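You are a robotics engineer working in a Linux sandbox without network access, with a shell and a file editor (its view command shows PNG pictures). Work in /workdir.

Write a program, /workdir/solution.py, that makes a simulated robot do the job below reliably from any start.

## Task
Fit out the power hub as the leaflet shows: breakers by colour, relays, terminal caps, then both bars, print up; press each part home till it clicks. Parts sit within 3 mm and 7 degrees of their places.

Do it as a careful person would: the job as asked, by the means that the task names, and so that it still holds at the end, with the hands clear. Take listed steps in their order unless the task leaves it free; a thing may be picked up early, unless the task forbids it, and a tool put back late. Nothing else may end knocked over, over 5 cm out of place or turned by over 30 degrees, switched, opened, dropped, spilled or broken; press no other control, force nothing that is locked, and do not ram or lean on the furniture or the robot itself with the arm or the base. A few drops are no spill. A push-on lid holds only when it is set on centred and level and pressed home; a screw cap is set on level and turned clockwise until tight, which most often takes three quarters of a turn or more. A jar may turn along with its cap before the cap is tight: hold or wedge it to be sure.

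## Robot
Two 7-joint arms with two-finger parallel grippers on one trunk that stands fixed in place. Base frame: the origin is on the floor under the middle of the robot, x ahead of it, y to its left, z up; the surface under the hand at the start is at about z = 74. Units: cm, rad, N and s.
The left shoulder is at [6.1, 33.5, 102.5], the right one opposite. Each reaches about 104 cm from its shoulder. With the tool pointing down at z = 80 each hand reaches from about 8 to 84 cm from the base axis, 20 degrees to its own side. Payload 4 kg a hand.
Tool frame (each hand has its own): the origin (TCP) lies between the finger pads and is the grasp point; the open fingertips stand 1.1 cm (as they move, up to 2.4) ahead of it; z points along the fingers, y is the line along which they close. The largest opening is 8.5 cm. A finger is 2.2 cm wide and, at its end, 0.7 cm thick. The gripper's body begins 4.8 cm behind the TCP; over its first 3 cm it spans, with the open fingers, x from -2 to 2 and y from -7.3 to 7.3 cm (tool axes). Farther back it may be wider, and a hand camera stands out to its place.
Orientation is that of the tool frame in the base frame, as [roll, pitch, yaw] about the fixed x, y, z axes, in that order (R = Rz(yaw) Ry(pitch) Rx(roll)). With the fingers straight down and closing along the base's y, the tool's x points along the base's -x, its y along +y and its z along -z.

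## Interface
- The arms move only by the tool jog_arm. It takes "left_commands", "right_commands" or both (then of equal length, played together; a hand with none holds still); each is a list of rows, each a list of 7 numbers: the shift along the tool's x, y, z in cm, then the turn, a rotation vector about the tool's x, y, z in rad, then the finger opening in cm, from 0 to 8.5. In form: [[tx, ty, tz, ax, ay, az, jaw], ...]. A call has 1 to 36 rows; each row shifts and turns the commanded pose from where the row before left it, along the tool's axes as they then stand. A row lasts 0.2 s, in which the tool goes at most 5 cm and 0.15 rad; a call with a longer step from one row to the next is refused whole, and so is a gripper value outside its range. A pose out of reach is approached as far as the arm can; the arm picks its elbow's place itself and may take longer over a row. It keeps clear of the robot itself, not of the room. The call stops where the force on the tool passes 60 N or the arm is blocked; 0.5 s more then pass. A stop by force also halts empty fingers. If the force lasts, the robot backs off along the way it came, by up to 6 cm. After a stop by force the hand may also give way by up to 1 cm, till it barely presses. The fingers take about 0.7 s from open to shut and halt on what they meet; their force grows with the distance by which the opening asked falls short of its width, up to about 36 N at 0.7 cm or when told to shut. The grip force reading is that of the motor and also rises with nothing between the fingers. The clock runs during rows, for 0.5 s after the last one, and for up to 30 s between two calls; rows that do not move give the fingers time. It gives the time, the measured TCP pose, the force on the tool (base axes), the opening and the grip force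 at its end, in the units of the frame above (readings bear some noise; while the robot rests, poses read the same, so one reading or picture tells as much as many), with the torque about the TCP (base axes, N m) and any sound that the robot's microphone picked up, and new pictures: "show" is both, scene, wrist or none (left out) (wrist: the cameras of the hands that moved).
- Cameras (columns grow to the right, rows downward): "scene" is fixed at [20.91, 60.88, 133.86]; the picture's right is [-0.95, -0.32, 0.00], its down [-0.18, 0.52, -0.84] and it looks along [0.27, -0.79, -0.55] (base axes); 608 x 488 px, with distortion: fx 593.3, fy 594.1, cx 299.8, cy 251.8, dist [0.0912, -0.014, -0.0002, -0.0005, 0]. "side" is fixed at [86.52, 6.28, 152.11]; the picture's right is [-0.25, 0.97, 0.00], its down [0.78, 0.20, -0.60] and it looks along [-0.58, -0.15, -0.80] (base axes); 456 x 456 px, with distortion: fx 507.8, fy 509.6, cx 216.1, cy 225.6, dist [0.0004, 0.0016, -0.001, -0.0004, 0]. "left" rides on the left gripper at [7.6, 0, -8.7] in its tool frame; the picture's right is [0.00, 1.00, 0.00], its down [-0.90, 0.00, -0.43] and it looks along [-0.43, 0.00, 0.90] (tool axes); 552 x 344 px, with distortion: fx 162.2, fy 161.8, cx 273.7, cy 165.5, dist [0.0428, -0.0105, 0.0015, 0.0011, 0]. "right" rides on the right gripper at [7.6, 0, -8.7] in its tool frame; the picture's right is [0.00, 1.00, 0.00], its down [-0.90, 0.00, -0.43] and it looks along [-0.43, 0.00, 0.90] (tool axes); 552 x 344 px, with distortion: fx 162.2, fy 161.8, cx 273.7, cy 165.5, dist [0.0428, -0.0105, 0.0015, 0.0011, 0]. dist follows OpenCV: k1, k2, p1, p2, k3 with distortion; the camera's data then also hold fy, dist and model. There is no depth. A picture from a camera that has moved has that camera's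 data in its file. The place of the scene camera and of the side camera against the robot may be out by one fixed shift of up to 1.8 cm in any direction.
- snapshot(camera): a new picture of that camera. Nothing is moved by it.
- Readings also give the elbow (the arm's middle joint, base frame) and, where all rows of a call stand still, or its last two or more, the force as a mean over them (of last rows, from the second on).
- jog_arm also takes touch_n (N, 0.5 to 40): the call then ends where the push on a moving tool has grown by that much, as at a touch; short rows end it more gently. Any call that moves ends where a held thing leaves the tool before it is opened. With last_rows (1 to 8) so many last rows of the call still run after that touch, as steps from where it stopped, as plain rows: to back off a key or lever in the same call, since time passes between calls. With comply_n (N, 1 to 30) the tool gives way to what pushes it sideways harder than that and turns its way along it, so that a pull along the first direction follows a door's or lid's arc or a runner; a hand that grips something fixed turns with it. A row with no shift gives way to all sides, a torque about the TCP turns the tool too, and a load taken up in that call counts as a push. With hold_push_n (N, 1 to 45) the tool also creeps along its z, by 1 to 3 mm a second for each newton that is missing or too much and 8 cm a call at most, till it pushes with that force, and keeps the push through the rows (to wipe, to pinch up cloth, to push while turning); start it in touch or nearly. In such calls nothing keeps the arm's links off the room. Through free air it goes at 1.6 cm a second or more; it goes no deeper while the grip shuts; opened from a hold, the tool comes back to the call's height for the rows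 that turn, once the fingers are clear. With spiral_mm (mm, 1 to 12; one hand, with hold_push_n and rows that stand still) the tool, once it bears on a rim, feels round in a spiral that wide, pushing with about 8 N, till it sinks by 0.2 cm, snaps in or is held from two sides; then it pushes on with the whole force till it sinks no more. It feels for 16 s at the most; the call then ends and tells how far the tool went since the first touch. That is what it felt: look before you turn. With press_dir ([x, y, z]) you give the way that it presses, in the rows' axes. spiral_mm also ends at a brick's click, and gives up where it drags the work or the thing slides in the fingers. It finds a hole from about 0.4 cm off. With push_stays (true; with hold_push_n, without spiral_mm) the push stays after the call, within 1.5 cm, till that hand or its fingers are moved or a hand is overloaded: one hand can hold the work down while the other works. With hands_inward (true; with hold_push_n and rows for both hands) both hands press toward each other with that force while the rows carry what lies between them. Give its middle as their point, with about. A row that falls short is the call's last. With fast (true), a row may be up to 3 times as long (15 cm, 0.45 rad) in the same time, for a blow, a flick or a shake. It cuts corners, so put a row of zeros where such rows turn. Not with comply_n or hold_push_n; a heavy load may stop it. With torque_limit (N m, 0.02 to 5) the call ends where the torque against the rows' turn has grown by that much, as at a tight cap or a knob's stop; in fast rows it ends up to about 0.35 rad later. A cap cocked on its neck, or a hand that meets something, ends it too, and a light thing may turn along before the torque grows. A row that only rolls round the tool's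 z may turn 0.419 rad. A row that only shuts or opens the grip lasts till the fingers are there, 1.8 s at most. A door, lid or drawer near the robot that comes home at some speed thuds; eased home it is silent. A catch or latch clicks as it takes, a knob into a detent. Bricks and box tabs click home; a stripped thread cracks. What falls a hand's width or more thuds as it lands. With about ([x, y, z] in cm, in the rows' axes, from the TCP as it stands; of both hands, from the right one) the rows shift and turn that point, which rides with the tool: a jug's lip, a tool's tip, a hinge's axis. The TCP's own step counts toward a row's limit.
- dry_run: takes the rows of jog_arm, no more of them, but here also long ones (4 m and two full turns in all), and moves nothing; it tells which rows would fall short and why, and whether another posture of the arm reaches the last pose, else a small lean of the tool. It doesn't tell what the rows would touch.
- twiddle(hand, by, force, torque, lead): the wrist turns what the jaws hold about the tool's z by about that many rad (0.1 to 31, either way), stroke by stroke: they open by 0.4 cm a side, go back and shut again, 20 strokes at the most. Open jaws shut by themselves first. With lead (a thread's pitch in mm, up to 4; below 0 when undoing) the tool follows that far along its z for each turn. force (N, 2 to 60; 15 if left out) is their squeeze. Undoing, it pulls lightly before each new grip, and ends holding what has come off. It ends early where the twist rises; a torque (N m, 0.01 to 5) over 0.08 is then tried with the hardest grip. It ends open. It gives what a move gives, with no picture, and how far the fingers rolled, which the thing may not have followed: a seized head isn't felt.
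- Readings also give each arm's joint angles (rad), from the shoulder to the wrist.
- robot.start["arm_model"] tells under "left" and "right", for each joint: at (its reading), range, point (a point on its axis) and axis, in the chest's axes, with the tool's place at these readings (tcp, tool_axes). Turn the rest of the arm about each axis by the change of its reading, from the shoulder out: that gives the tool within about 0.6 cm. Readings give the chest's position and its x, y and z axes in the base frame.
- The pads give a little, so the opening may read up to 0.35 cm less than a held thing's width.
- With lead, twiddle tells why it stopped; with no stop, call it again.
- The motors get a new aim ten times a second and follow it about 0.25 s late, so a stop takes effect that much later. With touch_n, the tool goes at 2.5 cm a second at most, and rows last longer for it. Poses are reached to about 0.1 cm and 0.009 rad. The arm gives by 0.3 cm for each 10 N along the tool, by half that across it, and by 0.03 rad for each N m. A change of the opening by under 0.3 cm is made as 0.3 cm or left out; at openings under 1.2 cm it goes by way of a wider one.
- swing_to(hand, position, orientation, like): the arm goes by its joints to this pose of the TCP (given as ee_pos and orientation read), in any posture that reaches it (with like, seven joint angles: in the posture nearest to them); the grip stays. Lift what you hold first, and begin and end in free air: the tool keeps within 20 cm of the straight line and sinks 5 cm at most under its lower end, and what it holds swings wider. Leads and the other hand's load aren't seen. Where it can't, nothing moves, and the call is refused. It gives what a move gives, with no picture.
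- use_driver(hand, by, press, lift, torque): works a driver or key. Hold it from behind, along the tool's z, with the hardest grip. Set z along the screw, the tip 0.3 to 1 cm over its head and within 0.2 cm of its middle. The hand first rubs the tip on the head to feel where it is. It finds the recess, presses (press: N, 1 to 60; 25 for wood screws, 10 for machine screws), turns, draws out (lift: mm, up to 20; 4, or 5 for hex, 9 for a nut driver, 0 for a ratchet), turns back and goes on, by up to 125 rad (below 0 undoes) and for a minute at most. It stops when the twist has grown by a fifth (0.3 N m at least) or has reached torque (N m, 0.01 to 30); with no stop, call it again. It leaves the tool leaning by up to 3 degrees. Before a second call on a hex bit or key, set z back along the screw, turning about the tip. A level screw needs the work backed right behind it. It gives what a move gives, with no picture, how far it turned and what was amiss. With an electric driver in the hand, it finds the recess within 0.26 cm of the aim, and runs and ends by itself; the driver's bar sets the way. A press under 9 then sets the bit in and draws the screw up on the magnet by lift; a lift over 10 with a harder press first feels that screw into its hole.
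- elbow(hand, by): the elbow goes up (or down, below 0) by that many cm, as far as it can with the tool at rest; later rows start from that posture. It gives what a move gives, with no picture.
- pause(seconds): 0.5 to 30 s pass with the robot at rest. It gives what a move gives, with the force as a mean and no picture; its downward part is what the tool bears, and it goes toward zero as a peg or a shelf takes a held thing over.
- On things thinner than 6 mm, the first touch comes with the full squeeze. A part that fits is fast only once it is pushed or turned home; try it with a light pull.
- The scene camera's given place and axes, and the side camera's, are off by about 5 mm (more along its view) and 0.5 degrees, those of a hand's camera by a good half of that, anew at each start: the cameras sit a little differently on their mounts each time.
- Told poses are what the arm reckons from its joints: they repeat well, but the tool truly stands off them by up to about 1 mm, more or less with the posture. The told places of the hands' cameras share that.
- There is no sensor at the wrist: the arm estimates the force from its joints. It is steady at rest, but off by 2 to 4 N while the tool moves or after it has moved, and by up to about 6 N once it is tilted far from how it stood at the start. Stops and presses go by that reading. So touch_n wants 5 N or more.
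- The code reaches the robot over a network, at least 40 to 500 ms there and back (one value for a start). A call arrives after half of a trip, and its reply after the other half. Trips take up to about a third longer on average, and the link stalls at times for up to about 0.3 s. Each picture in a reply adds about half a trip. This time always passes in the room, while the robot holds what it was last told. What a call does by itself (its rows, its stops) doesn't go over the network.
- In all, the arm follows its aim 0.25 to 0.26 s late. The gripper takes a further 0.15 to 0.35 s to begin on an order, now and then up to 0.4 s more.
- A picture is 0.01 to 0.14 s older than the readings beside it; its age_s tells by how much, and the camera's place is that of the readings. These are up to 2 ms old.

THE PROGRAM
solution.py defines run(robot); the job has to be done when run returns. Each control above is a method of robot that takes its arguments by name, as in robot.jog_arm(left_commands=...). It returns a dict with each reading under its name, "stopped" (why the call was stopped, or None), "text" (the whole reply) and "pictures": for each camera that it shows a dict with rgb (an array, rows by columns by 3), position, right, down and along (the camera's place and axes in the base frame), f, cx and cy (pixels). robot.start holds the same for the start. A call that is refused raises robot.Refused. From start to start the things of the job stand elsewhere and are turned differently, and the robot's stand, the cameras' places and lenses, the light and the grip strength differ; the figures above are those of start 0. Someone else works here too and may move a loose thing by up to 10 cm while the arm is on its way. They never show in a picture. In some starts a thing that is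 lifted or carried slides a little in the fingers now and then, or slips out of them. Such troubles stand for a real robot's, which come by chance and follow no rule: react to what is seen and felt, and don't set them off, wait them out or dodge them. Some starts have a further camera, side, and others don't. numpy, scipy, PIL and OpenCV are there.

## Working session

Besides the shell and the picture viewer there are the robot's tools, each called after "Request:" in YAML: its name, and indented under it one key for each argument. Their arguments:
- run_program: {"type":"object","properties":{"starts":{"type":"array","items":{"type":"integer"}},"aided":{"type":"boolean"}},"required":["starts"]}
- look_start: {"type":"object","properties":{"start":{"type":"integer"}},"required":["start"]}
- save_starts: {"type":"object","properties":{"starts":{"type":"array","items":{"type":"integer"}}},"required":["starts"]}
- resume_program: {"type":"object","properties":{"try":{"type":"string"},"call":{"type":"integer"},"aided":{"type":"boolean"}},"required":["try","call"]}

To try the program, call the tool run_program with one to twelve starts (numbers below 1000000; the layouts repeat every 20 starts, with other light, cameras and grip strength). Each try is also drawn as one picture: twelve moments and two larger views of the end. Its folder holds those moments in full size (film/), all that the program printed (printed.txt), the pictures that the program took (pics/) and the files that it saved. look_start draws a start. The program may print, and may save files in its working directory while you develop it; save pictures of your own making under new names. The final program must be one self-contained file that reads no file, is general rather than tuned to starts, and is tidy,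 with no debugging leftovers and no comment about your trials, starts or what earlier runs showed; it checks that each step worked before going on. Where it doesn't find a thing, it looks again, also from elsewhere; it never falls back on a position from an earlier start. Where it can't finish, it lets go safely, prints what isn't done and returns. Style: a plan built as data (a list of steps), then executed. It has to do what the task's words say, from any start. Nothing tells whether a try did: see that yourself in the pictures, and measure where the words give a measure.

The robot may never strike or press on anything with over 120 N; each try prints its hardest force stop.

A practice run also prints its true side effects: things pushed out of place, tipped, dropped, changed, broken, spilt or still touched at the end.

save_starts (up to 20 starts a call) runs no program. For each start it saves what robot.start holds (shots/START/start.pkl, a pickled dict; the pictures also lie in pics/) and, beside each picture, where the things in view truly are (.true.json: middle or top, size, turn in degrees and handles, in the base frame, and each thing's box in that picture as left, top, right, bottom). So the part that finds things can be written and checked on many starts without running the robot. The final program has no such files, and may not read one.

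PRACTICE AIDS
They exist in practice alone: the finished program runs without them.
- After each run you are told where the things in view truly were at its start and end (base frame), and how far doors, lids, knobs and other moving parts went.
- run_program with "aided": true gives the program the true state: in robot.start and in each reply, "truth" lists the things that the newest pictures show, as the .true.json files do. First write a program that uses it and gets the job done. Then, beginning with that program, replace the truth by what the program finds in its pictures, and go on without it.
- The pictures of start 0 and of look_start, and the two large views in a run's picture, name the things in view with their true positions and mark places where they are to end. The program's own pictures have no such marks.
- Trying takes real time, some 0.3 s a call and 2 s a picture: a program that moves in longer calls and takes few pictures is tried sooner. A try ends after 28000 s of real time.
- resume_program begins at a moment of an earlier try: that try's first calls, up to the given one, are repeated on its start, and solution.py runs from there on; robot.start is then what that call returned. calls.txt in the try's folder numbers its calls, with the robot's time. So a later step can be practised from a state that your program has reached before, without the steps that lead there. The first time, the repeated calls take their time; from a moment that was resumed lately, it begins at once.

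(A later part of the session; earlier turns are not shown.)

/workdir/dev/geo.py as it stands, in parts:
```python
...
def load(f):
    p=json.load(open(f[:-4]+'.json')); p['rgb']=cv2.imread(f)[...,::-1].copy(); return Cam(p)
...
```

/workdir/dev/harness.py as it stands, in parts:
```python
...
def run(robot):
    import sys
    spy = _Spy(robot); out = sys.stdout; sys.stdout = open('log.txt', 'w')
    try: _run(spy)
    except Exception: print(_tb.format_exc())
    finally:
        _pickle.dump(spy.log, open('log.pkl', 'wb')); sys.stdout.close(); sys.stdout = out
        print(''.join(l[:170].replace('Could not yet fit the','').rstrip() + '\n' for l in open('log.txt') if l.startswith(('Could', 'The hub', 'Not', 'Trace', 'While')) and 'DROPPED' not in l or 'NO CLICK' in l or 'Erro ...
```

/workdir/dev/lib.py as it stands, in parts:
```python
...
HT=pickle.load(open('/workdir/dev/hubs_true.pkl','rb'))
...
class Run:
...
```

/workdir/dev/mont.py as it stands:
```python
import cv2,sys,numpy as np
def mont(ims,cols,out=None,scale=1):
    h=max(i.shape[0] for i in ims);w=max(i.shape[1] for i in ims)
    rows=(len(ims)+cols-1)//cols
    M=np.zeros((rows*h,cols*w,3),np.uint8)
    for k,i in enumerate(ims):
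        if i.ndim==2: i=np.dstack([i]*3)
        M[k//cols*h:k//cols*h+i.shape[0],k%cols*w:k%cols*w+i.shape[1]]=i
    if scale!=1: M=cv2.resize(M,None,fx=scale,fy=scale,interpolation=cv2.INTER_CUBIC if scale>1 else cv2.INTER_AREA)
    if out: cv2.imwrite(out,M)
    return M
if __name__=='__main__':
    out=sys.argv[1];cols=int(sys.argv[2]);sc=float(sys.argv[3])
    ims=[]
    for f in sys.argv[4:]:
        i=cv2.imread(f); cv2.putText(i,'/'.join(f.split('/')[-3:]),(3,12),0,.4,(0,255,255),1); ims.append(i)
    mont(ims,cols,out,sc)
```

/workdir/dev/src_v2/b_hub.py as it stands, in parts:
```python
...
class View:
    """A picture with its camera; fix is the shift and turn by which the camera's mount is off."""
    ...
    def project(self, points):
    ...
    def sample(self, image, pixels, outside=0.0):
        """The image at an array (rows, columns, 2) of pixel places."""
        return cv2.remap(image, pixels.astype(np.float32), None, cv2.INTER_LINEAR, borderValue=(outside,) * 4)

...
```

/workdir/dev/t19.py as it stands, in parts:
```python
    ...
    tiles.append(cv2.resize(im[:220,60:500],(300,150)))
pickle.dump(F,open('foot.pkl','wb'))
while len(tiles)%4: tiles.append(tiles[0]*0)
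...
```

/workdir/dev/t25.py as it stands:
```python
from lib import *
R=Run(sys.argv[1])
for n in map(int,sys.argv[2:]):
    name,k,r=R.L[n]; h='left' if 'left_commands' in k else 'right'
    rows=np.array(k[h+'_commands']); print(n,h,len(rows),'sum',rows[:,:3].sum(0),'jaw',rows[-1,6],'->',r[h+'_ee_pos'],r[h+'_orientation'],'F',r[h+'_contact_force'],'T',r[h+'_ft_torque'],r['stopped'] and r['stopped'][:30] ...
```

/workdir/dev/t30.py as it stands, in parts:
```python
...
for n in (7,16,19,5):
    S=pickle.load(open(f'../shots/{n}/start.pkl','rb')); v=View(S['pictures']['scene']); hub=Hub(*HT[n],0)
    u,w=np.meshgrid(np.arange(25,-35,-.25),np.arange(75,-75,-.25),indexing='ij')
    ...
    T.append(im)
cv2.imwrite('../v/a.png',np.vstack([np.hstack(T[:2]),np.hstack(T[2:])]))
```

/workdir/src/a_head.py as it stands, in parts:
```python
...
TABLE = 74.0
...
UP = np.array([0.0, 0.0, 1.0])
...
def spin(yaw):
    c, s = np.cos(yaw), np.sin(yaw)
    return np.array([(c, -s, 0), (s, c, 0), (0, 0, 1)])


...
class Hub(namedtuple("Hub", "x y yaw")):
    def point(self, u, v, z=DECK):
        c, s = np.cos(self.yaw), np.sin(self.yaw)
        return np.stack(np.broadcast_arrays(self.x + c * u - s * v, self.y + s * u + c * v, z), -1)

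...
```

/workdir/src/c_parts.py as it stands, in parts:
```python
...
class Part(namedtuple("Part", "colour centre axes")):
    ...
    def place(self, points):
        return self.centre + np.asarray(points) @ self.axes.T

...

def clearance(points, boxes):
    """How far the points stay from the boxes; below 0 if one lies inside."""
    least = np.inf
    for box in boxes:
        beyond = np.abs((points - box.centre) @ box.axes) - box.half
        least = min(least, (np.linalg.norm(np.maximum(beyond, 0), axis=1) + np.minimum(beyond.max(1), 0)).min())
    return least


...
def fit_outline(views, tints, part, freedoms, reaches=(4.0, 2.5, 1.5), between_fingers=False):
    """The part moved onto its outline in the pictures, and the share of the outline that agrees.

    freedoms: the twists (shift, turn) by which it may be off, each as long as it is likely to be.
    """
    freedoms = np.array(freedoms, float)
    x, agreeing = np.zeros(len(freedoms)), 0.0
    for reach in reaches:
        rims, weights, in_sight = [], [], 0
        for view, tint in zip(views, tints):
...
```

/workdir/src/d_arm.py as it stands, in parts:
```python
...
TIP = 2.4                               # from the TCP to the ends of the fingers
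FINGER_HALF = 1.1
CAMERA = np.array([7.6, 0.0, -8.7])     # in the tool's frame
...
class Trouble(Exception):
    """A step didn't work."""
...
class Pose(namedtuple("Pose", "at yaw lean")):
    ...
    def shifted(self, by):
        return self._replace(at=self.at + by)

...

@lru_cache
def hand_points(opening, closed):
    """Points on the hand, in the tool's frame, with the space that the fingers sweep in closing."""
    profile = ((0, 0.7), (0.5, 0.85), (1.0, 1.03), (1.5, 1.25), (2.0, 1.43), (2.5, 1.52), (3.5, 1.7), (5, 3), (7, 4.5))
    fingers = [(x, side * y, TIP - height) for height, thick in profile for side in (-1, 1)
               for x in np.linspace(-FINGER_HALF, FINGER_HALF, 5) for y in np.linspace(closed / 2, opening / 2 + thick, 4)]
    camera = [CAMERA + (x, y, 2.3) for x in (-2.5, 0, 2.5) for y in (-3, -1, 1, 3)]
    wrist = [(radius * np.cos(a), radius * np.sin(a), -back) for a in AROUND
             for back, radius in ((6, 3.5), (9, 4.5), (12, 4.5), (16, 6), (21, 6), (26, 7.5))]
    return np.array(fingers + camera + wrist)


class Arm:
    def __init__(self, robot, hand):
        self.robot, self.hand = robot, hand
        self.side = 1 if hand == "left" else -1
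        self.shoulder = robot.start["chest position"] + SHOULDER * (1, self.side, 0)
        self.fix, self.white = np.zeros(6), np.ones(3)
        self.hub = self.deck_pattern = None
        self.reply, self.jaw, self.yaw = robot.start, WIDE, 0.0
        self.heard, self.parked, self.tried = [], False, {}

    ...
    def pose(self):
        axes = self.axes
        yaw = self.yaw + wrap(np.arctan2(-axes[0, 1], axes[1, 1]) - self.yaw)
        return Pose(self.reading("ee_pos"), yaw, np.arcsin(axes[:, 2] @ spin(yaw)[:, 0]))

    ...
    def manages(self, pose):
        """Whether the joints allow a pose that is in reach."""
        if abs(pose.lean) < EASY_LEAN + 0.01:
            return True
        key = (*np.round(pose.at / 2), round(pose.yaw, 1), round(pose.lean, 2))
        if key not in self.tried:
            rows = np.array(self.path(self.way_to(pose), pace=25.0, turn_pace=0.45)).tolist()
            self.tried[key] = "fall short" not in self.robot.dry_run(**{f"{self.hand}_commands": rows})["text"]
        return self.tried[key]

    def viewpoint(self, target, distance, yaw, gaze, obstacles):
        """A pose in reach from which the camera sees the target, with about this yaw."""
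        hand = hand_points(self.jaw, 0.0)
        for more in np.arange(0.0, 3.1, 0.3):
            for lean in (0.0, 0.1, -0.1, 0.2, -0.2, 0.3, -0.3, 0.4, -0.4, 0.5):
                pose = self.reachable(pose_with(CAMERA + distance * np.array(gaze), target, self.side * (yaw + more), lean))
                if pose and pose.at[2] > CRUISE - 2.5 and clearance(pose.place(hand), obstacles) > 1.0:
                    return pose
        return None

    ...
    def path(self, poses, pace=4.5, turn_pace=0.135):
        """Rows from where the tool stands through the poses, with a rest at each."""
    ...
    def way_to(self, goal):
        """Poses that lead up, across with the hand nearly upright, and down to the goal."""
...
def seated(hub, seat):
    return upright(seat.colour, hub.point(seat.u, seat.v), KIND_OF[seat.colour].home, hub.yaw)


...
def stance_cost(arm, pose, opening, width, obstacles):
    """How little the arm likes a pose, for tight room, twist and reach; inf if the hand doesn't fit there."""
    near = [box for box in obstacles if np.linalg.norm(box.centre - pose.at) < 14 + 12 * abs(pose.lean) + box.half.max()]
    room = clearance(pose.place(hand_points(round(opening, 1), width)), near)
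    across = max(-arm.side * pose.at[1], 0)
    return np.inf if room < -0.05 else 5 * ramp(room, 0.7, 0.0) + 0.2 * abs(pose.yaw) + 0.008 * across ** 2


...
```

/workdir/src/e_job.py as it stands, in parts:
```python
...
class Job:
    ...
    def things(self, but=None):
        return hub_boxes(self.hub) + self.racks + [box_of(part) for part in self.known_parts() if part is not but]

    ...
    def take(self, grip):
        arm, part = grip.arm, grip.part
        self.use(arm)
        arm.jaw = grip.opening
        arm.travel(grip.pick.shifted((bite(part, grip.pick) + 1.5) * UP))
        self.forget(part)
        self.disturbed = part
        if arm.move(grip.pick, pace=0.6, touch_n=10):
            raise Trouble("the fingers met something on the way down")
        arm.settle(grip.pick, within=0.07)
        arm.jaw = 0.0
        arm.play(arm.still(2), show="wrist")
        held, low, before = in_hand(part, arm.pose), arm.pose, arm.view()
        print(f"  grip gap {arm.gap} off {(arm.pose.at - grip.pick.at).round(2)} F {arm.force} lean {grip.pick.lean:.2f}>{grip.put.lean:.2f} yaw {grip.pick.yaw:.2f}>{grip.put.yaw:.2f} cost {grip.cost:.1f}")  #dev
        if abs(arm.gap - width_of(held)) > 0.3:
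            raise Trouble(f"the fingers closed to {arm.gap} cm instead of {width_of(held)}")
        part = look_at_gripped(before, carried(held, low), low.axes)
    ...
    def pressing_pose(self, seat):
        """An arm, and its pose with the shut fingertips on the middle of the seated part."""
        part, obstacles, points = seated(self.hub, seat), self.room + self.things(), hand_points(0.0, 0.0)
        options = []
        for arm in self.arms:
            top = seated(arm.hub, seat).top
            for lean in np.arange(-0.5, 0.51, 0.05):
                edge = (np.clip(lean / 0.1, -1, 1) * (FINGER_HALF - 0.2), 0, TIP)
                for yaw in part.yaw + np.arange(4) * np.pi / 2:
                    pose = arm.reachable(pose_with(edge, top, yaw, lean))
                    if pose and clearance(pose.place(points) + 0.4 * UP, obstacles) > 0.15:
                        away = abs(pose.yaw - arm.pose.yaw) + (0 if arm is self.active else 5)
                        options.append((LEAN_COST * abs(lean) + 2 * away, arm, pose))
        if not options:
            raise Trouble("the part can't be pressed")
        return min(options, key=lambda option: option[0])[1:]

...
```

Request:
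run_program:
  starts: [140,141,145,149,157]
  aided: true

```text
start 140: the program ran to its end; ended at 930 s after 1015 calls; force stops 0; side effects: none; picture: runs/017_start140/film.png
truly, at the start (base frame, cm): relay middle [55.6, 17.0, 76.5], turned 1.0 degrees; relay middle [53.9, -27.4, 76.5], turned 0.0 degrees; orange breaker middle [46.0, 16.9, 76.4], turned 1.0 degrees; green breaker middle [36.3, -27.4, 76.4], turned 0.0 degrees; orange breaker middle [34.0, 16.7, 76.4], turned 1.0 degrees; yellow breaker middle [44.3, -27.4, 76.4], turned 0.0 degrees; green breaker middle [32.3, -27.4, 76.4], turned 0.0 degrees; yellow breaker middle [38.0, 16.8, 76.4], turned 1.0 degrees; orange breaker middle [48.3, -27.4, 76.4], turned 0.0 degrees; green breaker middle [42.0, 16.8, 76.4], turned 1.0 degrees; orange breaker middle [50.0, 17.0, 76.4], turned 1.0 degrees; yellow breaker middle [40.3, -27.4, 76.4], turned 0.0 degrees; black terminal cap middle [32.1, -16.9, 75.0], turned 157.0 degrees; retaining bar middle [33.6, -3.8, 74.5], turned -70.0 degrees; red terminal cap middle [35.6, 9.2, 75.0], turned -86.0 degrees; retaining bar middle [40.9, -8.6, 74.5], turned -97.0 degrees
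truly, at the end (base frame, cm): relay middle [49.5, 0.2, 77.9], turned -90.0 degrees; relay middle [53.9, -27.4, 76.5], turned 0.0 degrees; orange breaker middle [46.0, 16.9, 76.4], turned 1.0 degrees; green breaker middle [36.3, -27.4, 76.4], turned 0.0 degrees; orange breaker middle [34.0, 16.7, 76.4], turned 1.0 degrees; yellow breaker middle [44.4, -27.3, 76.4], turned -1.0 degrees; green breaker middle [49.5, -14.6, 77.7], turned 90.0 degrees; yellow breaker middle [37.9, 16.7, 76.4], turned 1.0 degrees; orange breaker middle [55.5, -12.2, 77.7], turned -90.0 degrees; green breaker middle [42.0, 16.8, 76.4], turned 1.0 degrees; orange breaker middle [49.5, -5.0, 77.7], turned -90.0 degrees; yellow breaker middle [49.5, -12.2, 77.7], turned 89.0 degrees; black terminal cap middle [49.5, 4.3, 78.2], turned 115.0 degrees; retaining bar middle [33.6, -3.8, 74.5], turned -70.0 degrees; red terminal cap middle [35.6, 9.2, 75.0], turned -86.0 degrees; retaining bar middle [40.6, -8.6, 74.5], turned -98.0 degrees
 orange breaker at -6.2 cm in the far row: the fingers closed to 0.0 cm instead of 2.9
The hub is fitted out.
 calls 1015 clock 929.6

start 141: the program ran to its end; ended at 1403 s after 1205 calls; force stops 0; side effects: none; picture: runs/017_start141/film.png
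truly, at the start (base frame, cm): relay middle [56.0, 19.3, 76.5], turned -24.0 degrees; relay middle [55.9, -19.2, 76.5], turned 7.0 degrees; orange breaker middle [47.3, 23.2, 76.4], turned -24.0 degrees; green breaker middle [38.4, -21.2, 76.4], turned 7.0 degrees; orange breaker middle [36.3, 28.1, 76.4], turned -24.0 degrees; yellow breaker middle [46.3, -20.3, 76.4], turned 7.0 degrees; green breaker middle [34.4, -21.7, 76.4], turned 7.0 degrees; yellow breaker middle [40.0, 26.5, 76.4], turned -24.0 degrees; orange breaker middle [50.3, -19.9, 76.4], turned 7.0 degrees; green breaker middle [43.6, 24.8, 76.4], turned -24.0 degrees; orange breaker middle [50.9, 21.6, 76.4], turned -24.0 degrees; yellow breaker middle [42.4, -20.8, 76.4], turned 7.0 degrees; black terminal cap middle [30.1, -5.8, 75.0], turned 31.0 degrees; retaining bar middle [35.2, 0.1, 74.5], turned -98.0 degrees; red terminal cap middle [29.6, 1.0, 75.0], turned -83.0 degrees; retaining bar middle [42.2, -1.3, 74.5], turned -85.0 degrees
truly, at the end (base frame, cm): relay middle [56.1, 19.2, 76.6], turned -24.0 degrees; relay middle [55.5, 5.2, 77.9], turned -90.0 degrees; orange breaker middle [47.3, 23.2, 76.4], turned -24.0 degrees; green breaker middle [55.5, -4.8, 77.7], turned -90.0 degrees; orange breaker middle [55.5, -2.4, 77.7], turned -90.0 degrees; yellow breaker middle [46.3, -20.4, 76.4], turned 6.0 degrees; green breaker middle [34.4, -21.7, 76.4], turned 6.0 degrees; yellow breaker middle [55.5, 0.0, 77.7], turned -90.0 degrees; orange breaker middle [55.5, -7.2, 77.7], turned -90.0 degrees; green breaker middle [43.7, 24.8, 76.4], turned -24.0 degrees; orange breaker middle [51.0, 21.5, 76.4], turned -24.0 degrees; yellow breaker middle [42.3, -20.8, 76.4], turned 6.0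 degrees; black terminal cap middle [49.5, 9.3, 78.2], turned -85.0 degrees; retaining bar middle [35.2, 0.1, 74.5], turned -98.0 degrees; red terminal cap middle [29.6, 1.0, 75.0], turned -83.0 degrees; retaining bar middle [42.2, -1.3, 74.5], turned -85.0 degrees
 yellow breaker at 1.0 cm in the far row: the fingers met something on the way down
 orange breaker at -1.4 cm in the far row: the part didn't find its seat
The hub is fitted out.
 calls 1205 clock 1402.6

start 145: the program ran to its end; ended at 797 s after 860 calls; force stops 0; side effects: none; picture: runs/017_start145/film.png
truly, at the start (base frame, cm): relay middle [64.6, 14.5, 76.5], turned -16.0 degrees; relay middle [57.0, -25.2, 76.5], turned 6.0 degrees; orange breaker middle [55.3, 17.2, 76.4], turned -16.0 degrees; green breaker middle [39.5, -27.1, 76.4], turned 6.0 degrees; orange breaker middle [43.8, 20.6, 76.4], turned -16.0 degrees; yellow breaker middle [47.5, -26.2, 76.4], turned 6.0 degrees; green breaker middle [35.5, -27.5, 76.4], turned 6.0 degrees; yellow breaker middle [47.7, 19.4, 76.4], turned -16.0 degrees; orange breaker middle [51.4, -25.8, 76.4], turned 6.0 degrees; green breaker middle [51.5, 18.3, 76.4], turned -16.0 degrees; orange breaker middle [59.2, 16.1, 76.4], turned -16.0 degrees; yellow breaker middle [43.5, -26.6, 76.4], turned 6.0 degrees; black terminal cap middle [33.8, -10.5, 75.0], turned 69.0 degrees; retaining bar middle [40.2, -8.3, 74.5], turned -87.0 degrees; red terminal cap middle [34.8, 6.2, 75.0], turned 129.0 degrees; retaining bar middle [45.9, -3.6, 74.5], turned -98.0 degrees
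truly, at the end (base frame, cm): relay middle [64.5, 14.6, 76.5], turned -16.0 degrees; relay middle [54.5, 0.2, 77.9], turned 90.0 degrees; orange breaker middle [55.3, 17.2, 76.4], turned -16.0 degrees; green breaker middle [60.5, -9.8, 77.7], turned 90.0 degrees; orange breaker middle [54.5, -5.0, 77.7], turned -90.0 degrees; yellow breaker middle [47.5, -26.2, 76.4], turned 6.0 degrees; green breaker middle [35.5, -27.5, 76.4], turned 6.0 degrees; yellow breaker middle [47.6, 19.5, 76.4], turned -16.0 degrees; orange breaker middle [51.4, -25.8, 76.4], turned 6.0 degrees; green breaker middle [51.5, 18.3, 76.4], turned -16.0 degrees; orange breaker middle [60.5, -7.4, 77.7], turned 90.0 degrees; yellow breaker middle [60.5, -14.6, 77.7], turned 90.0 degrees; black terminal cap middle [33.8, -10.5, 75.0], turned 69.0 degrees; retaining bar middle [40.2, -8.3, 74.5], turned -87.0 degrees; red terminal cap middle [60.5, 4.3, 78.2], turned 103.0 degrees; retaining bar middle [45.6, -3.6, 74.5], turned -97.0 degrees
 yellow breaker at -8.6 cm in the far row: the right arm was stopped: stopped in row 24 (right hand): the held thing left the tool; the commanded pos
 blue relay at 6.2 cm in the near row: the fingers closed to 0.0 cm instead of 2.6
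 blue relay at 6.2 cm in the near row: the left arm fell short of its goal
The hub is fitted out.
 calls 860 clock 796.5

start 149: the program ran to its end; ended at 965 s after 701 calls; force stops 0; side effects: none; picture: runs/017_start149/film.png
truly, at the start (base frame, cm): relay middle [68.1, 22.0, 76.5], turned 6.0 degrees; relay middle [62.0, -19.4, 76.5], turned 11.0 degrees; orange breaker middle [58.5, 20.9, 76.4], turned 6.0 degrees; green breaker middle [44.7, -22.7, 76.4], turned 11.0 degrees; orange breaker middle [46.6, 19.6, 76.4], turned 6.0 degrees; yellow breaker middle [52.6, -21.2, 76.4], turned 11.0 degrees; green breaker middle [40.8, -23.4, 76.4], turned 11.0 degrees; yellow breaker middle [50.6, 20.1, 76.4], turned 6.0 degrees; orange breaker middle [56.5, -20.4, 76.4], turned 11.0 degrees; green breaker middle [54.6, 20.5, 76.4], turned 6.0 degrees; orange breaker middle [62.5, 21.4, 76.4], turned 6.0 degrees; yellow breaker middle [48.7, -21.9, 76.4], turned 11.0 degrees; black terminal cap middle [40.2, 1.7, 75.0], turned -104.0 degrees; retaining bar middle [48.5, -1.5, 74.5], turned -110.0 degrees; red terminal cap middle [45.4, 11.4, 75.0], turned -53.0 degrees; retaining bar middle [54.5, 6.6, 74.5], turned -90.0 degrees
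truly, at the end (base frame, cm): relay middle [68.1, 22.0, 76.6], turned 6.0 degrees; relay middle [59.5, 5.2, 77.9], turned -90.0 degrees; orange breaker middle [58.5, 20.9, 76.4], turned 6.0 degrees; green breaker middle [59.5, -9.6, 77.7], turned 89.0 degrees; orange breaker middle [46.6, 19.6, 76.4], turned 6.0 degrees; yellow breaker middle [65.5, -9.6, 77.7], turned -91.0 degrees; green breaker middle [40.8, -23.5, 76.4], turned 11.0 degrees; yellow breaker middle [65.5, 0.0, 77.7], turned 90.0 degrees; orange breaker middle [56.5, -20.4, 76.4], turned 11.0 degrees; green breaker middle [54.6, 20.5, 76.4], turned 6.0 degrees; orange breaker middle [59.5, -4.8, 77.7], turned -89.0 degrees; yellow breaker middle [48.6, -21.9, 76.4], turned 11.0 degrees; black terminal cap middle [59.5, 9.3, 78.2], turned 138.0 degrees; retaining bar middle [48.5, -1.5, 74.5], turned -110.0 degrees; red terminal cap middle [45.4, 11.4, 75.0], turned -53.0 degrees; retaining bar middle [54.5, 6.6, 74.5], turned -90.0 degrees
 yellow breaker at -8.6 cm in the far row: the fingers met something on the way down
 yellow breaker at -8.6 cm in the far row: the fingers met something on the way down
 yellow breaker at -8.6 cm in the far row: the fingers met something on the way down
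 yellow breaker at -8.6 cm in the far row: the fingers met something on the way down
 yellow breaker at -8.6 cm in the far row: the fingers met something on the way down
 blue relay at 6.2 cm in the near row: the right arm fell short of its goal
 blue relay at 6.2 cm in the near row: the right arm fell short of its goal
 blue relay at 6.2 cm in the near row: the right arm fell short of its goal
The hub is fitted out.
 calls 701 clock 964.5

start 157: the program ran to its end; ended at 1226 s after 788 calls; force stops 0; side effects: none; picture: runs/017_start157/film.png
truly, at the start (base frame, cm): relay middle [74.6, 20.8, 76.5], turned 11.0 degrees; relay middle [72.8, -25.9, 76.5], turned -1.0 degrees; orange breaker middle [65.2, 18.9, 76.4], turned 11.0 degrees; green breaker middle [55.2, -25.7, 76.4], turned -1.0 degrees; orange breaker middle [53.4, 16.5, 76.4], turned 11.0 degrees; yellow breaker middle [63.2, -25.8, 76.4], turned -1.0 degrees; green breaker middle [51.2, -25.7, 76.4], turned -1.0 degrees; yellow breaker middle [57.3, 17.3, 76.4], turned 11.0 degrees; orange breaker middle [67.2, -25.9, 76.4], turned -1.0 degrees; green breaker middle [61.2, 18.1, 76.4], turned 11.0 degrees; orange breaker middle [69.1, 19.7, 76.4], turned 11.0 degrees; yellow breaker middle [59.2, -25.8, 76.4], turned -1.0 degrees; black terminal cap middle [52.8, -18.4, 75.0], turned -99.0 degrees; retaining bar middle [46.6, -12.2, 74.5], turned -97.0 degrees; red terminal cap middle [55.4, 9.2, 75.0], turned -83.0 degrees; retaining bar middle [56.2, -6.2, 74.5], turned -99.0 degrees
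truly, at the end (base frame, cm): relay middle [70.5, 0.2, 77.9], turned -90.0 degrees; relay middle [72.7, -26.0, 76.5], turned -1.0 degrees; orange breaker middle [65.1, 18.9, 76.4], turned 11.0 degrees; green breaker middle [64.5, -14.6, 77.7], turned -90.0 degrees; orange breaker middle [70.5, -7.4, 77.7], turned 90.0 degrees; yellow breaker middle [63.1, -25.8, 76.4], turned -1.0 degrees; green breaker middle [51.1, -25.7, 76.4], turned -1.0 degrees; yellow breaker middle [57.3, 17.3, 76.4], turned 11.0 degrees; orange breaker middle [70.5, -12.2, 77.7], turned -89.0 degrees; green breaker middle [61.2, 18.1, 76.4], turned 11.0 degrees; orange breaker middle [69.1, 19.7, 76.4], turned 11.0 degrees; yellow breaker middle [70.5, -14.6, 77.7], turned 90.0 degrees; black terminal cap middle [64.5, 4.3, 78.2], turned 109.0 degrees; retaining bar middle [46.5, -12.2, 74.5], turned -95.0 degrees; red terminal cap middle [58.9, -1.0, 75.4], turned 48.0 degrees; retaining bar middle [56.0, -5.9, 74.5], turned -99.0 degrees
 orange breaker at -1.4 cm in the far row: the right arm was stopped: stopped in row 5 (right hand): the held thing left the tool; the commanded pose
The hub is fitted out.
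 calls 788 clock 1225.9
```

```bash
cd /workdir; for s in 140 141 145 149 157; do echo "######## $s"; grep -v "^  lead\|^  press\|^  check\|^  held\|^  rack\|^  gripped\|^  look\|^loose\|^racks\|^cal\|^hub\|^  close\|^==\|^  spots\|: DROPPED" runs/017_start$s/log.txt | grep -A3 -B2 "^Could\|  draw\|red term" | cut -c1-215 | sed 's/np.float64//g; s/Could not yet fit the/CNY/; s/the force on the tool changed.*/touch/' | head -$([ $s = 149 ] && echo 48 || echo 30); done
```

```text
######## 140
  inspect right 4 at [ 42.2 -11.4  76.3] score 0.81 [ 41.8  -11.98  75.1 ] tilt 100 foot 74.00 [([42.0, -11.8, 75.1], 101)]
  grip gap 0.0 off [ 0.04 -0.02  0.  ] F [ 0.55 -1.14  1.2 ] lean 0.15>-0.03 yaw -2.33>-0.00 cost 20.0
CNY orange breaker at -6.2 cm in the far row: the fingers closed to 0.0 cm instead of 2.9
  inspect right 4 at [ 42.8 -12.6  76.3] score 0.84 [ 42.75 -13.15  74.45] tilt 90 foot 74.00 [([42.9, -13.0, 74.4], 90)]
  draw [-0.  -4.5  0. ] 0.0 Pose(at=array([ 43.14758037, -12.6923792 ,  77.15000042]), yaw=(0.0), lean=0.0)
    MOVED 203 orange breaker [43.0, -17.2, 74.4] -131.0 tilt 90 tcp [ 43.28 -16.91  77.22]
  inspect right 4 at [ 43.1 -15.8  74.5] score 0.86 [ 42.84 -17.4   74.45] tilt 90 foot 74.00 [([42.9, -17.2, 74.4], 90)]
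  grip gap 2.93 off [ 0.01  0.02 -0.01] F [ 1.47 -2.01 -0.37] lean -0.05>-0.05 yaw -2.27>-0.00 cost 18.3
######## 141
  inspect left 4 at [54.1 25.5 76.3] score 0.88 [55.71 25.94 74.45] tilt 90 foot 74.00 [([55.6, 26.0, 74.4], 90)]
    ! 36 stopped in row 5 (left hand): touch
CNY yellow breaker at 1.0 cm in the far row: the fingers met something on the way down
  inspect left 4 at [55.1 25.5 76.3] score 0.90 [55.73 25.93 74.45] tilt 90 foot 74.00 [([55.6, 26.0, 74.4], 90)]
  draw [2.3 3.9 0. ] 0.3141592653589793 Pose(at=array([55.3727062 , 25.45016617, 77.15000045]), yaw=(0.5235987755982988), lean=0.0)
    MOVED 45 yellow breaker [57.7, 29.5, 74.4] -125.0 tilt 90 tcp [57.62 29.17 77.32]
  inspect left 4 at [56.9 28.2 74.5] score 0.90 [57.9  29.46 74.45] tilt 90 foot 74.00 [([57.7, 29.5, 74.4], 90)]
  grip gap 2.92 off [0.01 0.04 0.14] F [-1.35  1.6   1.37] lean 0.50>-1.07 yaw 0.93>1.57 cost 25.6
--
  grip gap 2.88 off [-0.02  0.03  0.03] F [0.05 0.39 1.41] lean 0.50>-1.07 yaw 2.29>1.57 cost 31.6
    SLID 91 orange breaker [ 0.04  0.17 -0.02] tilt 0 yaw -90.0
CNY orange breaker at -1.4 cm in the far row: the part didn't find its seat
  inspect left 4 at [30.1  8.9 76.3] score 0.83 [30.52  9.27 74.45] tilt 90 foot 74.00 [([30.4, 9.4, 74.4], 90)]
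  grip gap 2.88 off [-0.    0.    0.01] F [0.3  2.59 3.86] lean 0.50>-1.07 yaw 1.04>1.57 cost 30.4
    SLID 136 orange breaker [-0.08  0.11 -0.06] tilt 0 yaw -90.0
######## 145
    ! 358 stopped in row 24 (right hand): the held thing left the tool; the commanded pose is now the measured one ['heard: thud', 'stopped in row 24 (right hand): the held thing left the tool; the commanded pose is
    MOVED 358 yellow breaker [50.2, -11.1, 75.5] -6.0 tilt 90 tcp [ 45.07 -14.46  87.14]
CNY yellow breaker at -8.6 cm in the far row: the right arm was stopped: stopped in row 24 (right hand): the held thing left the tool; the commanded pose is now the measured one
  inspect right 4 at [ 50.  -11.7  76.3] score 0.88 [ 50.28 -10.97  75.47] tilt 91 foot 73.97 [([50.2, -11.1, 75.5], 90)]
  grip gap 3.4 off [ 0.04 -0.09  0.08] F [-1.21 -1.13  2.49] lean -1.05>-0.01 yaw -3.25>-0.00 cost 26.8
  inspect right 4 at [ 45.7 -18.   74.6] score 0.86 [ 45.73 -18.51  74.45] tilt 90 foot 74.00 [([45.7, -18.6, 74.4], 90)]
--
    MOVED 579 relay [37.7, 11.4, 75.5] 162.0 tilt 89 tcp [42.78  6.04 81.61]
  grip gap 0.0 off [-0.02 -0.05 -0.02] F [0.33 0.5  1.17] lean 0.00>0.00 yaw 1.56>1.57 cost 0.6
CNY blue relay at 6.2 cm in the near row: the fingers closed to 0.0 cm instead of 2.6
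  inspect left 4 at [37.3 10.5 76.3] score 0.69 [37.42 11.18 75.3 ] tilt 90 foot 74.00 [([37.6, 11.2, 75.3], 90)]
  draw [4.5 0.  0. ] 0.0 Pose(at=array([37.33233369, 10.58494481, 78.00000201]), yaw=(0.0), lean=0.0)
    ! 589 stopped in row 12 (left hand): touch
    MOVED 590 relay [41.9, 11.3, 75.3] 171.0 tilt 90 tcp [41.78 10.6  78.96]
  inspect left 4 at [40.5 10.6 75.3] score 0.71 [41.77 11.27 75.3 ] tilt 90 foot 74.00 [([41.9, 11.3, 75.3], 90)]
--
    SLID 804 relay [-0.11 -0.05  0.12] tilt 4 yaw 90.0
    ! 805 stopped in row 6 (left hand): touch
CNY blue relay at 6.2 cm in the near row: the left arm fell short of its goal
  inspect left 4 at [42.5  6.1 76.3] score 0.75 [42.49  5.95 75.85] tilt 0 foot 74.00 [([42.6, 6.0, 75.9], 0)]
  grip gap 2.58 off [ 0.03 -0.06 -0.01] F [-0.29 -0.05  2.16] lean 0.00>0.00 yaw 1.59>1.57 cost 0.6
  grip gap 2.18 off [-0.03  0.04 -0.02] F [0.2  0.61 0.36] lean 0.00>0.00 yaw 1.57>0.00 cost 1.0
    SLID 834 red terminal cap [-0.   -0.03  0.05] tilt 16 yaw 71.0
  DROPPED at [ 51.5 -13.5  81.4]
  inspect right 4 at [ 52.6 -13.3  76.3] score 0.79 [ 52.25 -13.32  78.2 ] tilt 0 foot 77.20 [([52.2, -13.4, 78.2], 0)]
  grip gap 2.21 off [-0.02  0.01  0.04] F [-0.17  1.11  1.27] lean 0.00>-0.00 yaw -0.52>0.00 cost 1.0
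######## 149
  inspect right 4 at [ 41.2 -12.9  74.6] score 0.83 [ 40.68 -12.67  74.45] tilt 90 foot 74.00 [([40.8, -12.7, 74.4], 90)]
    ! 226 stopped in row 5 (right hand): touch
CNY yellow breaker at -8.6 cm in the far row: the fingers met something on the way down
  inspect right 4 at [ 41.  -13.   76.3] score 0.84 [ 40.67 -12.67  74.45] tilt 90 foot 74.00 [([40.8, -12.7, 74.4], 90)]
    ! 235 stopped in row 5 (right hand): touch
CNY yellow breaker at -8.6 cm in the far row: the fingers met something on the way down
  inspect right 4 at [ 41.  -13.   76.3] score 0.83 [ 40.66 -12.68  74.45] tilt 90 foot 74.00 [([40.8, -12.7, 74.4], 90)]
    ! 244 stopped in row 5 (right hand): touch
CNY yellow breaker at -8.6 cm in the far row: the fingers met something on the way down
  inspect right 4 at [ 41.  -13.   76.3] score 0.84 [ 40.67 -12.67  74.45] tilt 90 foot 74.00 [([40.8, -12.7, 74.4], 90)]
    ! 253 stopped in row 5 (right hand): touch
CNY yellow breaker at -8.6 cm in the far row: the fingers met something on the way down
  inspect right 4 at [ 41.  -13.   76.3] score 0.84 [ 40.67 -12.66  74.45] tilt 90 foot 74.00 [([40.8, -12.7, 74.4], 90)]
    ! 262 stopped in row 5 (right hand): touch
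CNY yellow breaker at -8.6 cm in the far row: the fingers met something on the way down
  inspect right 4 at [ 41.  -13.   76.3] score 0.84 [ 40.67 -12.66  74.45] tilt 90 foot 74.00 [([40.8, -12.7, 74.4], 90)]
  grip gap 2.88 off [-0.01 -0.    0.37] F [-2.86 -0.14  9.41] lean -1.10>0.47 yaw -0.51>-4.71 cost 25.9
    SLID 274 yellow breaker [ 0.05 -0.04  0.09] tilt 15 yaw -18.0
--
  grip gap 2.6 off [0.05 0.04 0.04] F [-0.53  0.94  2.65] lean 0.50>-1.07 yaw -1.60>-0.00 cost 11.2
    SLID 471 relay [-0.04  0.02 -0.05] tilt 2 yaw -90.0
CNY blue relay at 6.2 cm in the near row: the right arm fell short of its goal
    ! 475 None ['right hand out of reach, approached as far as the arm can: row 1 (row 1: joint 6 at its end (1 is at the shoulder); short by 1.2 cm and 0.017 rad)']
CNY blue relay at 6.2 cm in the near row: the right arm fell short of its goal
    ! 477 None ['right hand out of reach, approached as far as the arm can: row 1 (row 1: joint 6 at its end (1 is at the shoulder); short by 0.5 cm and 0.017 rad)']
CNY blue relay at 6.2 cm in the near row: the right arm fell short of its goal
  inspect right 4 at [ 41.4 -13.   76.3] score 0.73 [ 41.27 -12.99  75.85] tilt 0 foot 74.00 [([41.4, -13.0, 75.9], 0)]
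  grip gap 2.6 off [ 0.03 -0.03  0.03] F [-1.99  0.93  3.7 ] lean 0.00>-0.00 yaw -1.58>-1.57 cost 0.8
  grip gap 2.2 off [-0.02  0.07  0.01] F [0.4  1.27 1.69] lean 0.00>0.00 yaw -1.57>-1.57 cost 2.1
######## 157
    ! 123 stopped in row 5 (right hand): the held thing left the tool; the commanded pose is now the measured one ['stopped in row 5 (right hand): the held thing left the tool; the commanded pose is now the measured
    MOVED 123 orange breaker [56.8, -19.8, 74.5] 67.0 tilt 91 tcp [55.46 -6.65 87.02]
CNY orange breaker at -1.4 cm in the far row: the right arm was stopped: stopped in row 5 (right hand): the held thing left the tool; the commanded pose is now the measured one
  inspect right 4 at [ 56.4 -19.7  76.3] score 0.79 [ 56.72 -19.72  74.45] tilt 90 foot 74.00 [([56.8, -19.8, 74.4], 90)]
  grip gap 2.89 off [-0.02  0.04 -0.01] F [-0.54 -0.12  0.88] lean 0.00>0.00 yaw -1.97>-0.52 cost 16.5
  inspect left 4 at [46.4  6.  74.6] score 0.82 [45.89  6.33 74.45] tilt 90 foot 74.00 [([45.9, 6.4, 74.4], 90)]
--
    SLID 387 relay [-0.08 -0.04  0.08] tilt 33 yaw -56.0
    MOVED 388 relay [58.9, 12.5, 75.3] -170.0 tilt 90 tcp [54.1  12.88 83.36]
    MOVED 388 red terminal cap [58.9, -1.0, 75.4] 48.0 tilt 29 tcp [54.1  12.88 83.36]
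  DROPPED at [54.2 12.8 83.4]
  inspect left 4 at [58.8 11.9 76.3] score 0.73 [58.87 12.46 75.3 ] tilt 90 foot 74.00 [([58.9, 12.5, 75.3], 90)]
  grip gap 2.59 off [ 0.02 -0.01 -0.  ] F [-1.91 -2.07  0.56] lean 0.50>-1.07 yaw 1.76>1.57 cost 13.6
```

```bash
cd /workdir; grep -n -B12 -A3 "MOVED 579" runs/017_start145/log.txt | cut -c1-200; cd dev; python3 t25.py ../runs/017_start145 577 578 579 580 | cut -c1-170; python3 - <<'E'
from lib import *
R=Run('../runs/017_start149'); r=R.L[226][2]; h='right'
at=np.array(r[h+'_ee_pos']); ax=Rotation.from_euler('xyz',r[h+'_orientation']).as_matrix(); print(at,ax[:,2],r['right_contact_force'],r['right_ft_torque'])
r=R.L[271][2] if 'right_ee_pos' in R.L[271][2] else r
for n in range(268,274):
    r=R.L[n][2]
    if 'right_ee_pos' in r: print(n,r['right_ee_pos'],r['right_contact_force'],r['right_ft_torque'])
for t in R.L[234][2].get('truth') or R.L[232][2]['truth']:
    q=(np.array(t['centre'])-at)@ax
    if np.linalg.norm(q)<22: print(t['name'],t['centre'],q.round(1))
E
```

```text
102-    MOVED 425 relay [49.0, -2.4, 75.5] 68.0 tilt 95 tcp [ 51.87 -10.11  83.15]
103-  DROPPED at [ 51.8 -10.1  83.1]
104-Could not yet fit the blue relay at 6.2 cm in the near row: DROPPED
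105-  spots [ 52. -10.  76.] [(3.5, array([48.3, -2.1]))]
106-  inspect right 4 at [48.3 -2.1 76.3] score 0.68 [49.08 -2.28 75.3 ] tilt 90 foot 74.00 [([49.0, -2.4, 75.5], 95)]
107-== Seat(colour='blue', u=-3.0, v=6.2)
108-  grip gap 2.58 off [-0.01 -0.06 -0.02] F [ 0.02 -0.22  2.72] lean 0.65>-0.92 yaw -0.38>-0.00 cost 11.0
109-  gripped 0.31 [-0.14 -0.04 -0.  ] turn [-0.    -0.051 -0.001]
110-    SLID 571 relay [0.07 0.01 0.01] tilt 6 yaw 90.0
111-    ! 572 stopped in row 6 (left hand): the force on the tool changed by as much as was asked; the commanded pose now lies on the row's line, as far along as the tool got ["stopped in row 6 (left 
112-  inspect left 4 at [42.5  6.  77.1] score 0.76 [42.7   5.92 75.85] tilt 0 foot 74.00 [([42.8, 6.0, 75.9], 0)]
113-  look left 0.64 moved [-0.    0.05  0.  ] 0.9 at [42.7   5.98 76.45] yaw 179.7 rack 0.0
114:    MOVED 579 relay [37.7, 11.4, 75.5] 162.0 tilt 89 tcp [42.78  6.04 81.61]
115-  grip gap 0.0 off [-0.02 -0.05 -0.02] F [0.33 0.5  1.17] lean 0.00>0.00 yaw 1.56>1.57 cost 0.6
116-Could not yet fit the blue relay at 6.2 cm in the near row: the fingers closed to 0.0 cm instead of 2.6
117-  spots [43.  6. 76.] [(3.6, array([37.3, 10.5]))]
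577 left 8 sum [ 4.902 12.295  0.02 ] jaw 3.08 -> [48.15, 18.32, 84.78] [-3.141, -0.002, 3.136] F [-0.6, 0.9, 2.1] T [0.06, -0.14, -0.07] None elbow [33.5, 39.51, 133.61]
578 left 17 sum [11.016 -5.315  1.191] jaw 3.600000007533815 -> [42.78, 5.81, 83.52] [-3.138, 0.004, -1.585] F [-0.8, 1.3, 0.7] T [0.03, -0.05, -0.06] None elbow [29.98, 
579 left 2 sum [-0.157  0.093  1.92 ] jaw 3.600000007533815 -> [42.78, 6.04, 81.61] [3.14, -0.003, -1.576] F [-0.3, 0.0, 1.5] T [0.14, -0.02, -0.12] None elbow [31.0, 24.
580 left 6 sum [0.06  0.083 2.51 ] jaw 3.600000007533815 -> [42.68, 5.93, 79.07] [3.14, -0.001, -1.576] F [0.3, 0.5, 0.6] T [0.03, 0.05, -0.13] None elbow [32.08, 23.3, 1
[ 42.8  -13.74  76.71] [-0.767  0.443 -0.465] [0.1, 0.7, -1.1] [0.18, -0.08, 0.4]
268 [46.5, -0.17, 84.69] [0.2, 1.4, 1.5] [-0.18, 0.2, 0.17]
269 [41.96, -41.07, 104.89] [0.0, 2.3, 1.5] [-0.2, 0.14, 0.13]
270 [42.66, -13.88, 78.31] [-1.4, 0.1, 1.2] [-0.04, -0.1, 0.11]
271 [42.64, -13.81, 76.59] [-2.5, -1.2, 9.5] [-0.43, -0.66, 0.16]
272 [42.66, -13.79, 76.59] [-3.3, 0.0, 9.5] [-0.56, -0.78, 0.28]
273 [42.7, -13.81, 78.24] [0.3, 2.0, -1.6] [0.21, 0.29, 0.39]
relay [62.0, -19.4, 76.5] [ -9.2   4.7 -17.1]
green breaker [59.5, -9.6, 77.7] [ -4.9  11.9 -11.4]
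yellow breaker [40.8, -12.7, 74.4] [-1.  -0.1  3.1]
green breaker [40.7, -23.5, 76.4] [-1.7 -9.5 -2.6]
orange breaker [56.5, -20.5, 76.4] [ -7.4   1.  -13.4]
orange breaker [59.5, -4.8, 77.7] [-3.8 16.1 -9.3]
yellow breaker [48.6, -22.0, 76.4] [-4.5 -4.3 -8. ]
black terminal cap [40.2, 1.7, 75.0] [ 3.1 12.1  9.6]
retaining bar [48.5, -1.5, 74.5] [-1.4 13.4  2.1]
```

```bash
cd /workdir; python3 - <<'E'
def sub(f,a,b):
    s=open(f).read(); assert s.count(a)==1,(f,a,s.count(a)); open(f,'w').write(s.replace(a,b))
sub('src/c_parts.py','''def clearance(points, boxes):
    """How far the points stay from the boxes; below 0 if one lies inside."""''','''def clearance(points, boxes, radii=0.0):
    """How far the points, or balls round them, stay from the boxes; below 0 if one reaches inside."""''')
sub('src/c_parts.py','''        least = min(least, (np.linalg.norm(np.maximum(beyond, 0), axis=1) + np.minimum(beyond.max(1), 0)).min())''',
'''        apart = np.linalg.norm(np.maximum(beyond, 0), axis=1) + np.minimum(beyond.max(1), 0)
        least = min(least, (apart - radii).min())''')
f='src/d_arm.py'
s=open(f).read(); a=s.index('@lru_cache'); b=s.index('class Arm:')
s=s[:a]+'''@lru_cache
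def hand_shape(opening, closed):
    """The hand as balls (x, y, z, radius) in the tool's frame, with the space that the fingers sweep in closing."""
    profile = ((0, 0.7), (0.5, 0.85), (1.0, 1.03), (1.5, 1.25), (2.0, 1.43), (2.5, 1.52), (3.5, 1.7), (4.3, 2.4))
    fingers = [(x, side * y, TIP - height, 0) for height, thick in profile for side in (-1, 1)
               for x in np.linspace(-FINGER_HALF, FINGER_HALF, 5) for y in np.linspace(closed / 2, opening / 2 + thick, 4)]
    knuckles = [(0, side * (opening / 2 + out), TIP - height, radius) for side in (-1, 1)
                for height, out, radius in ((5.2, 1.6, 1.4), (6.2, 2.2, 1.6), (7.2, 2.5, 2.0), (9.0, 1.5, 2.0))]
    camera = [(*(CAMERA + (x, y, 0.3)), 2.0) for x in (-1, 1) for y in (-1.8, 0, 1.8)]
    wrist = [(0, 0, -back, radius) for back, radius in
             ((8.5, 4.2), (10, 4.6), (12, 4.6), (14, 5.2), (16, 6), (18.5, 6), (21, 6), (26, 7.5))]
    return np.array(fingers + knuckles + camera + wrist)


def room_for_hand(pose, opening, closed, boxes):
    balls = hand_shape(round(opening, 1), closed)
    return clearance(pose.place(balls[:, :3]), boxes, balls[:, 3])


'''+s[b:]
open(f,'w').write(s)
sub(f,"        hand = hand_points(self.jaw, 0.0)\n","")
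sub(f,"clearance(pose.place(hand), obstacles) > 1.0","room_for_hand(pose, self.jaw, 0.0, obstacles) > 1.0")
sub(f,"room = clearance(pose.place(hand_points(round(opening, 1), width)), near)","room = room_for_hand(pose, opening, width, near)")
sub(f,"self.heard, self.parked, self.tried = [], False, {}","self.heard, self.parked, self.tried, self.blocked = [], False, {}, []")
sub(f,'''        """Whether the joints allow a pose that is in reach."""
        if abs''','''        """Whether the joints allow a pose that is in reach, and nothing has been met on the way to it."""
        if any(np.abs(np.r_[(pose.at - old.at) / 6, pose.yaw - old.yaw, pose.lean - old.lean]).max() < 0.2
               for old in self.blocked):
            return False
        if abs''')
sub(f,'''            rows = np.array(self.path(self.way_to(pose), pace=25.0, turn_pace=0.45)).tolist()''','''            way = self.way_to(pose._replace(lean=1.06 * pose.lean))
            rows = np.array(self.path(way, pace=25.0, turn_pace=0.45)).tolist()''')
f='src/e_job.py'
sub(f,"part, obstacles, points = seated(self.hub, seat), self.room + self.things(), hand_points(0.0, 0.0)","part, obstacles = seated(self.hub, seat), self.room + self.things()")
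sub(f,"clearance(pose.place(points) + 0.4 * UP, obstacles) > 0.15","room_for_hand(pose.shifted(0.4 * UP), 0.0, 0.0, obstacles) > 0.15")
sub(f,'''            raise Trouble("the fingers met something on the way down")''','''            arm.blocked.append(grip.pick)
            raise Trouble("the hand met something on the way down")''')
E
python3 dev/build.py dev drops; cd dev; export OMP_NUM_THREADS=1; cat /tmp/a.txt /tmp/b.txt | sed 's/ [0-9]*s$//' > /tmp/old.txt; (python3 t16.py 0 1 2 3 4 5 6 7 8 9 > /tmp/a.txt & python3 t16.py 10 11 12 13 14 15 16 17 18 19 > /tmp/b.txt; wait); cat /tmp/a.txt /tmp/b.txt | sed 's/ [0-9]*s$//' | diff /tmp/old.txt -; tail -1 /tmp/b.txt
```

```text
1900 lines
19c19
< 18 l7 l3 l4 r4 r5 l7/0.05 l5/0.10 r4 r3 r5 l2 r4/-0.10 r2/-0.05 r1 r6 r6
---
> 18 l7 l3 l4 r4 r5 l7/0.05 l5/0.10 r4 r3 r5 r2/-0.05 l2 l1 r3 r6 r6
19 l6 l3 l3 r4 r5 l6 l3 r4 r3 r5 l2 r3 l3 l1 l6 l6 19s
```

```bash
cd /workdir/dev; cat > t31.py <<'E'
from lib import *
FOOT=pickle.load(open("foot.pkl","rb"))
T=[]
for n in range(20):
    S=pickle.load(open(f'../shots/{n}/start.pkl','rb')); hub=Hub(*HT[n],0); u,yaw=FOOT.get(n,(12,0))
    slant=spin(yaw)@Rotation.from_euler('y',0.5).as_matrix()
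    h,w=np.meshgrid(np.arange(31,-1,-.135),np.arange(22,-22,-.135),indexing='ij')
    P=hub.point(u,0,TABLE)+np.dstack([0*h,w,h])@slant.T
    best=None
    for cam in ('scene','side'):
        if cam not in S['pictures']: continue
        v=View(S['pictures'][cam]); px=v.project(P); H,W=v.picture['rgb'].shape[:2]
        g=v.origin-P[115,160]; sc=((px>0).all(-1)&(px[...,0]<W)&(px[...,1]<H)).mean()*max(-slant[:,0]@g,0)/np.linalg.norm(g)**2
        if best is None or sc>best[0]: best=(sc,v.sample(v.picture['rgb'],px)[...,::-1].copy())
    im=best[1]; cv2.putText(im,str(n),(3,14),0,.5,(0,255,0)); T.append(im)
cv2.imwrite('../v/a.png',np.vstack([np.hstack(T[i:i+5]) for i in range(0,20,5)]))
E
python3 t31.py
```

```text
(no output)
```

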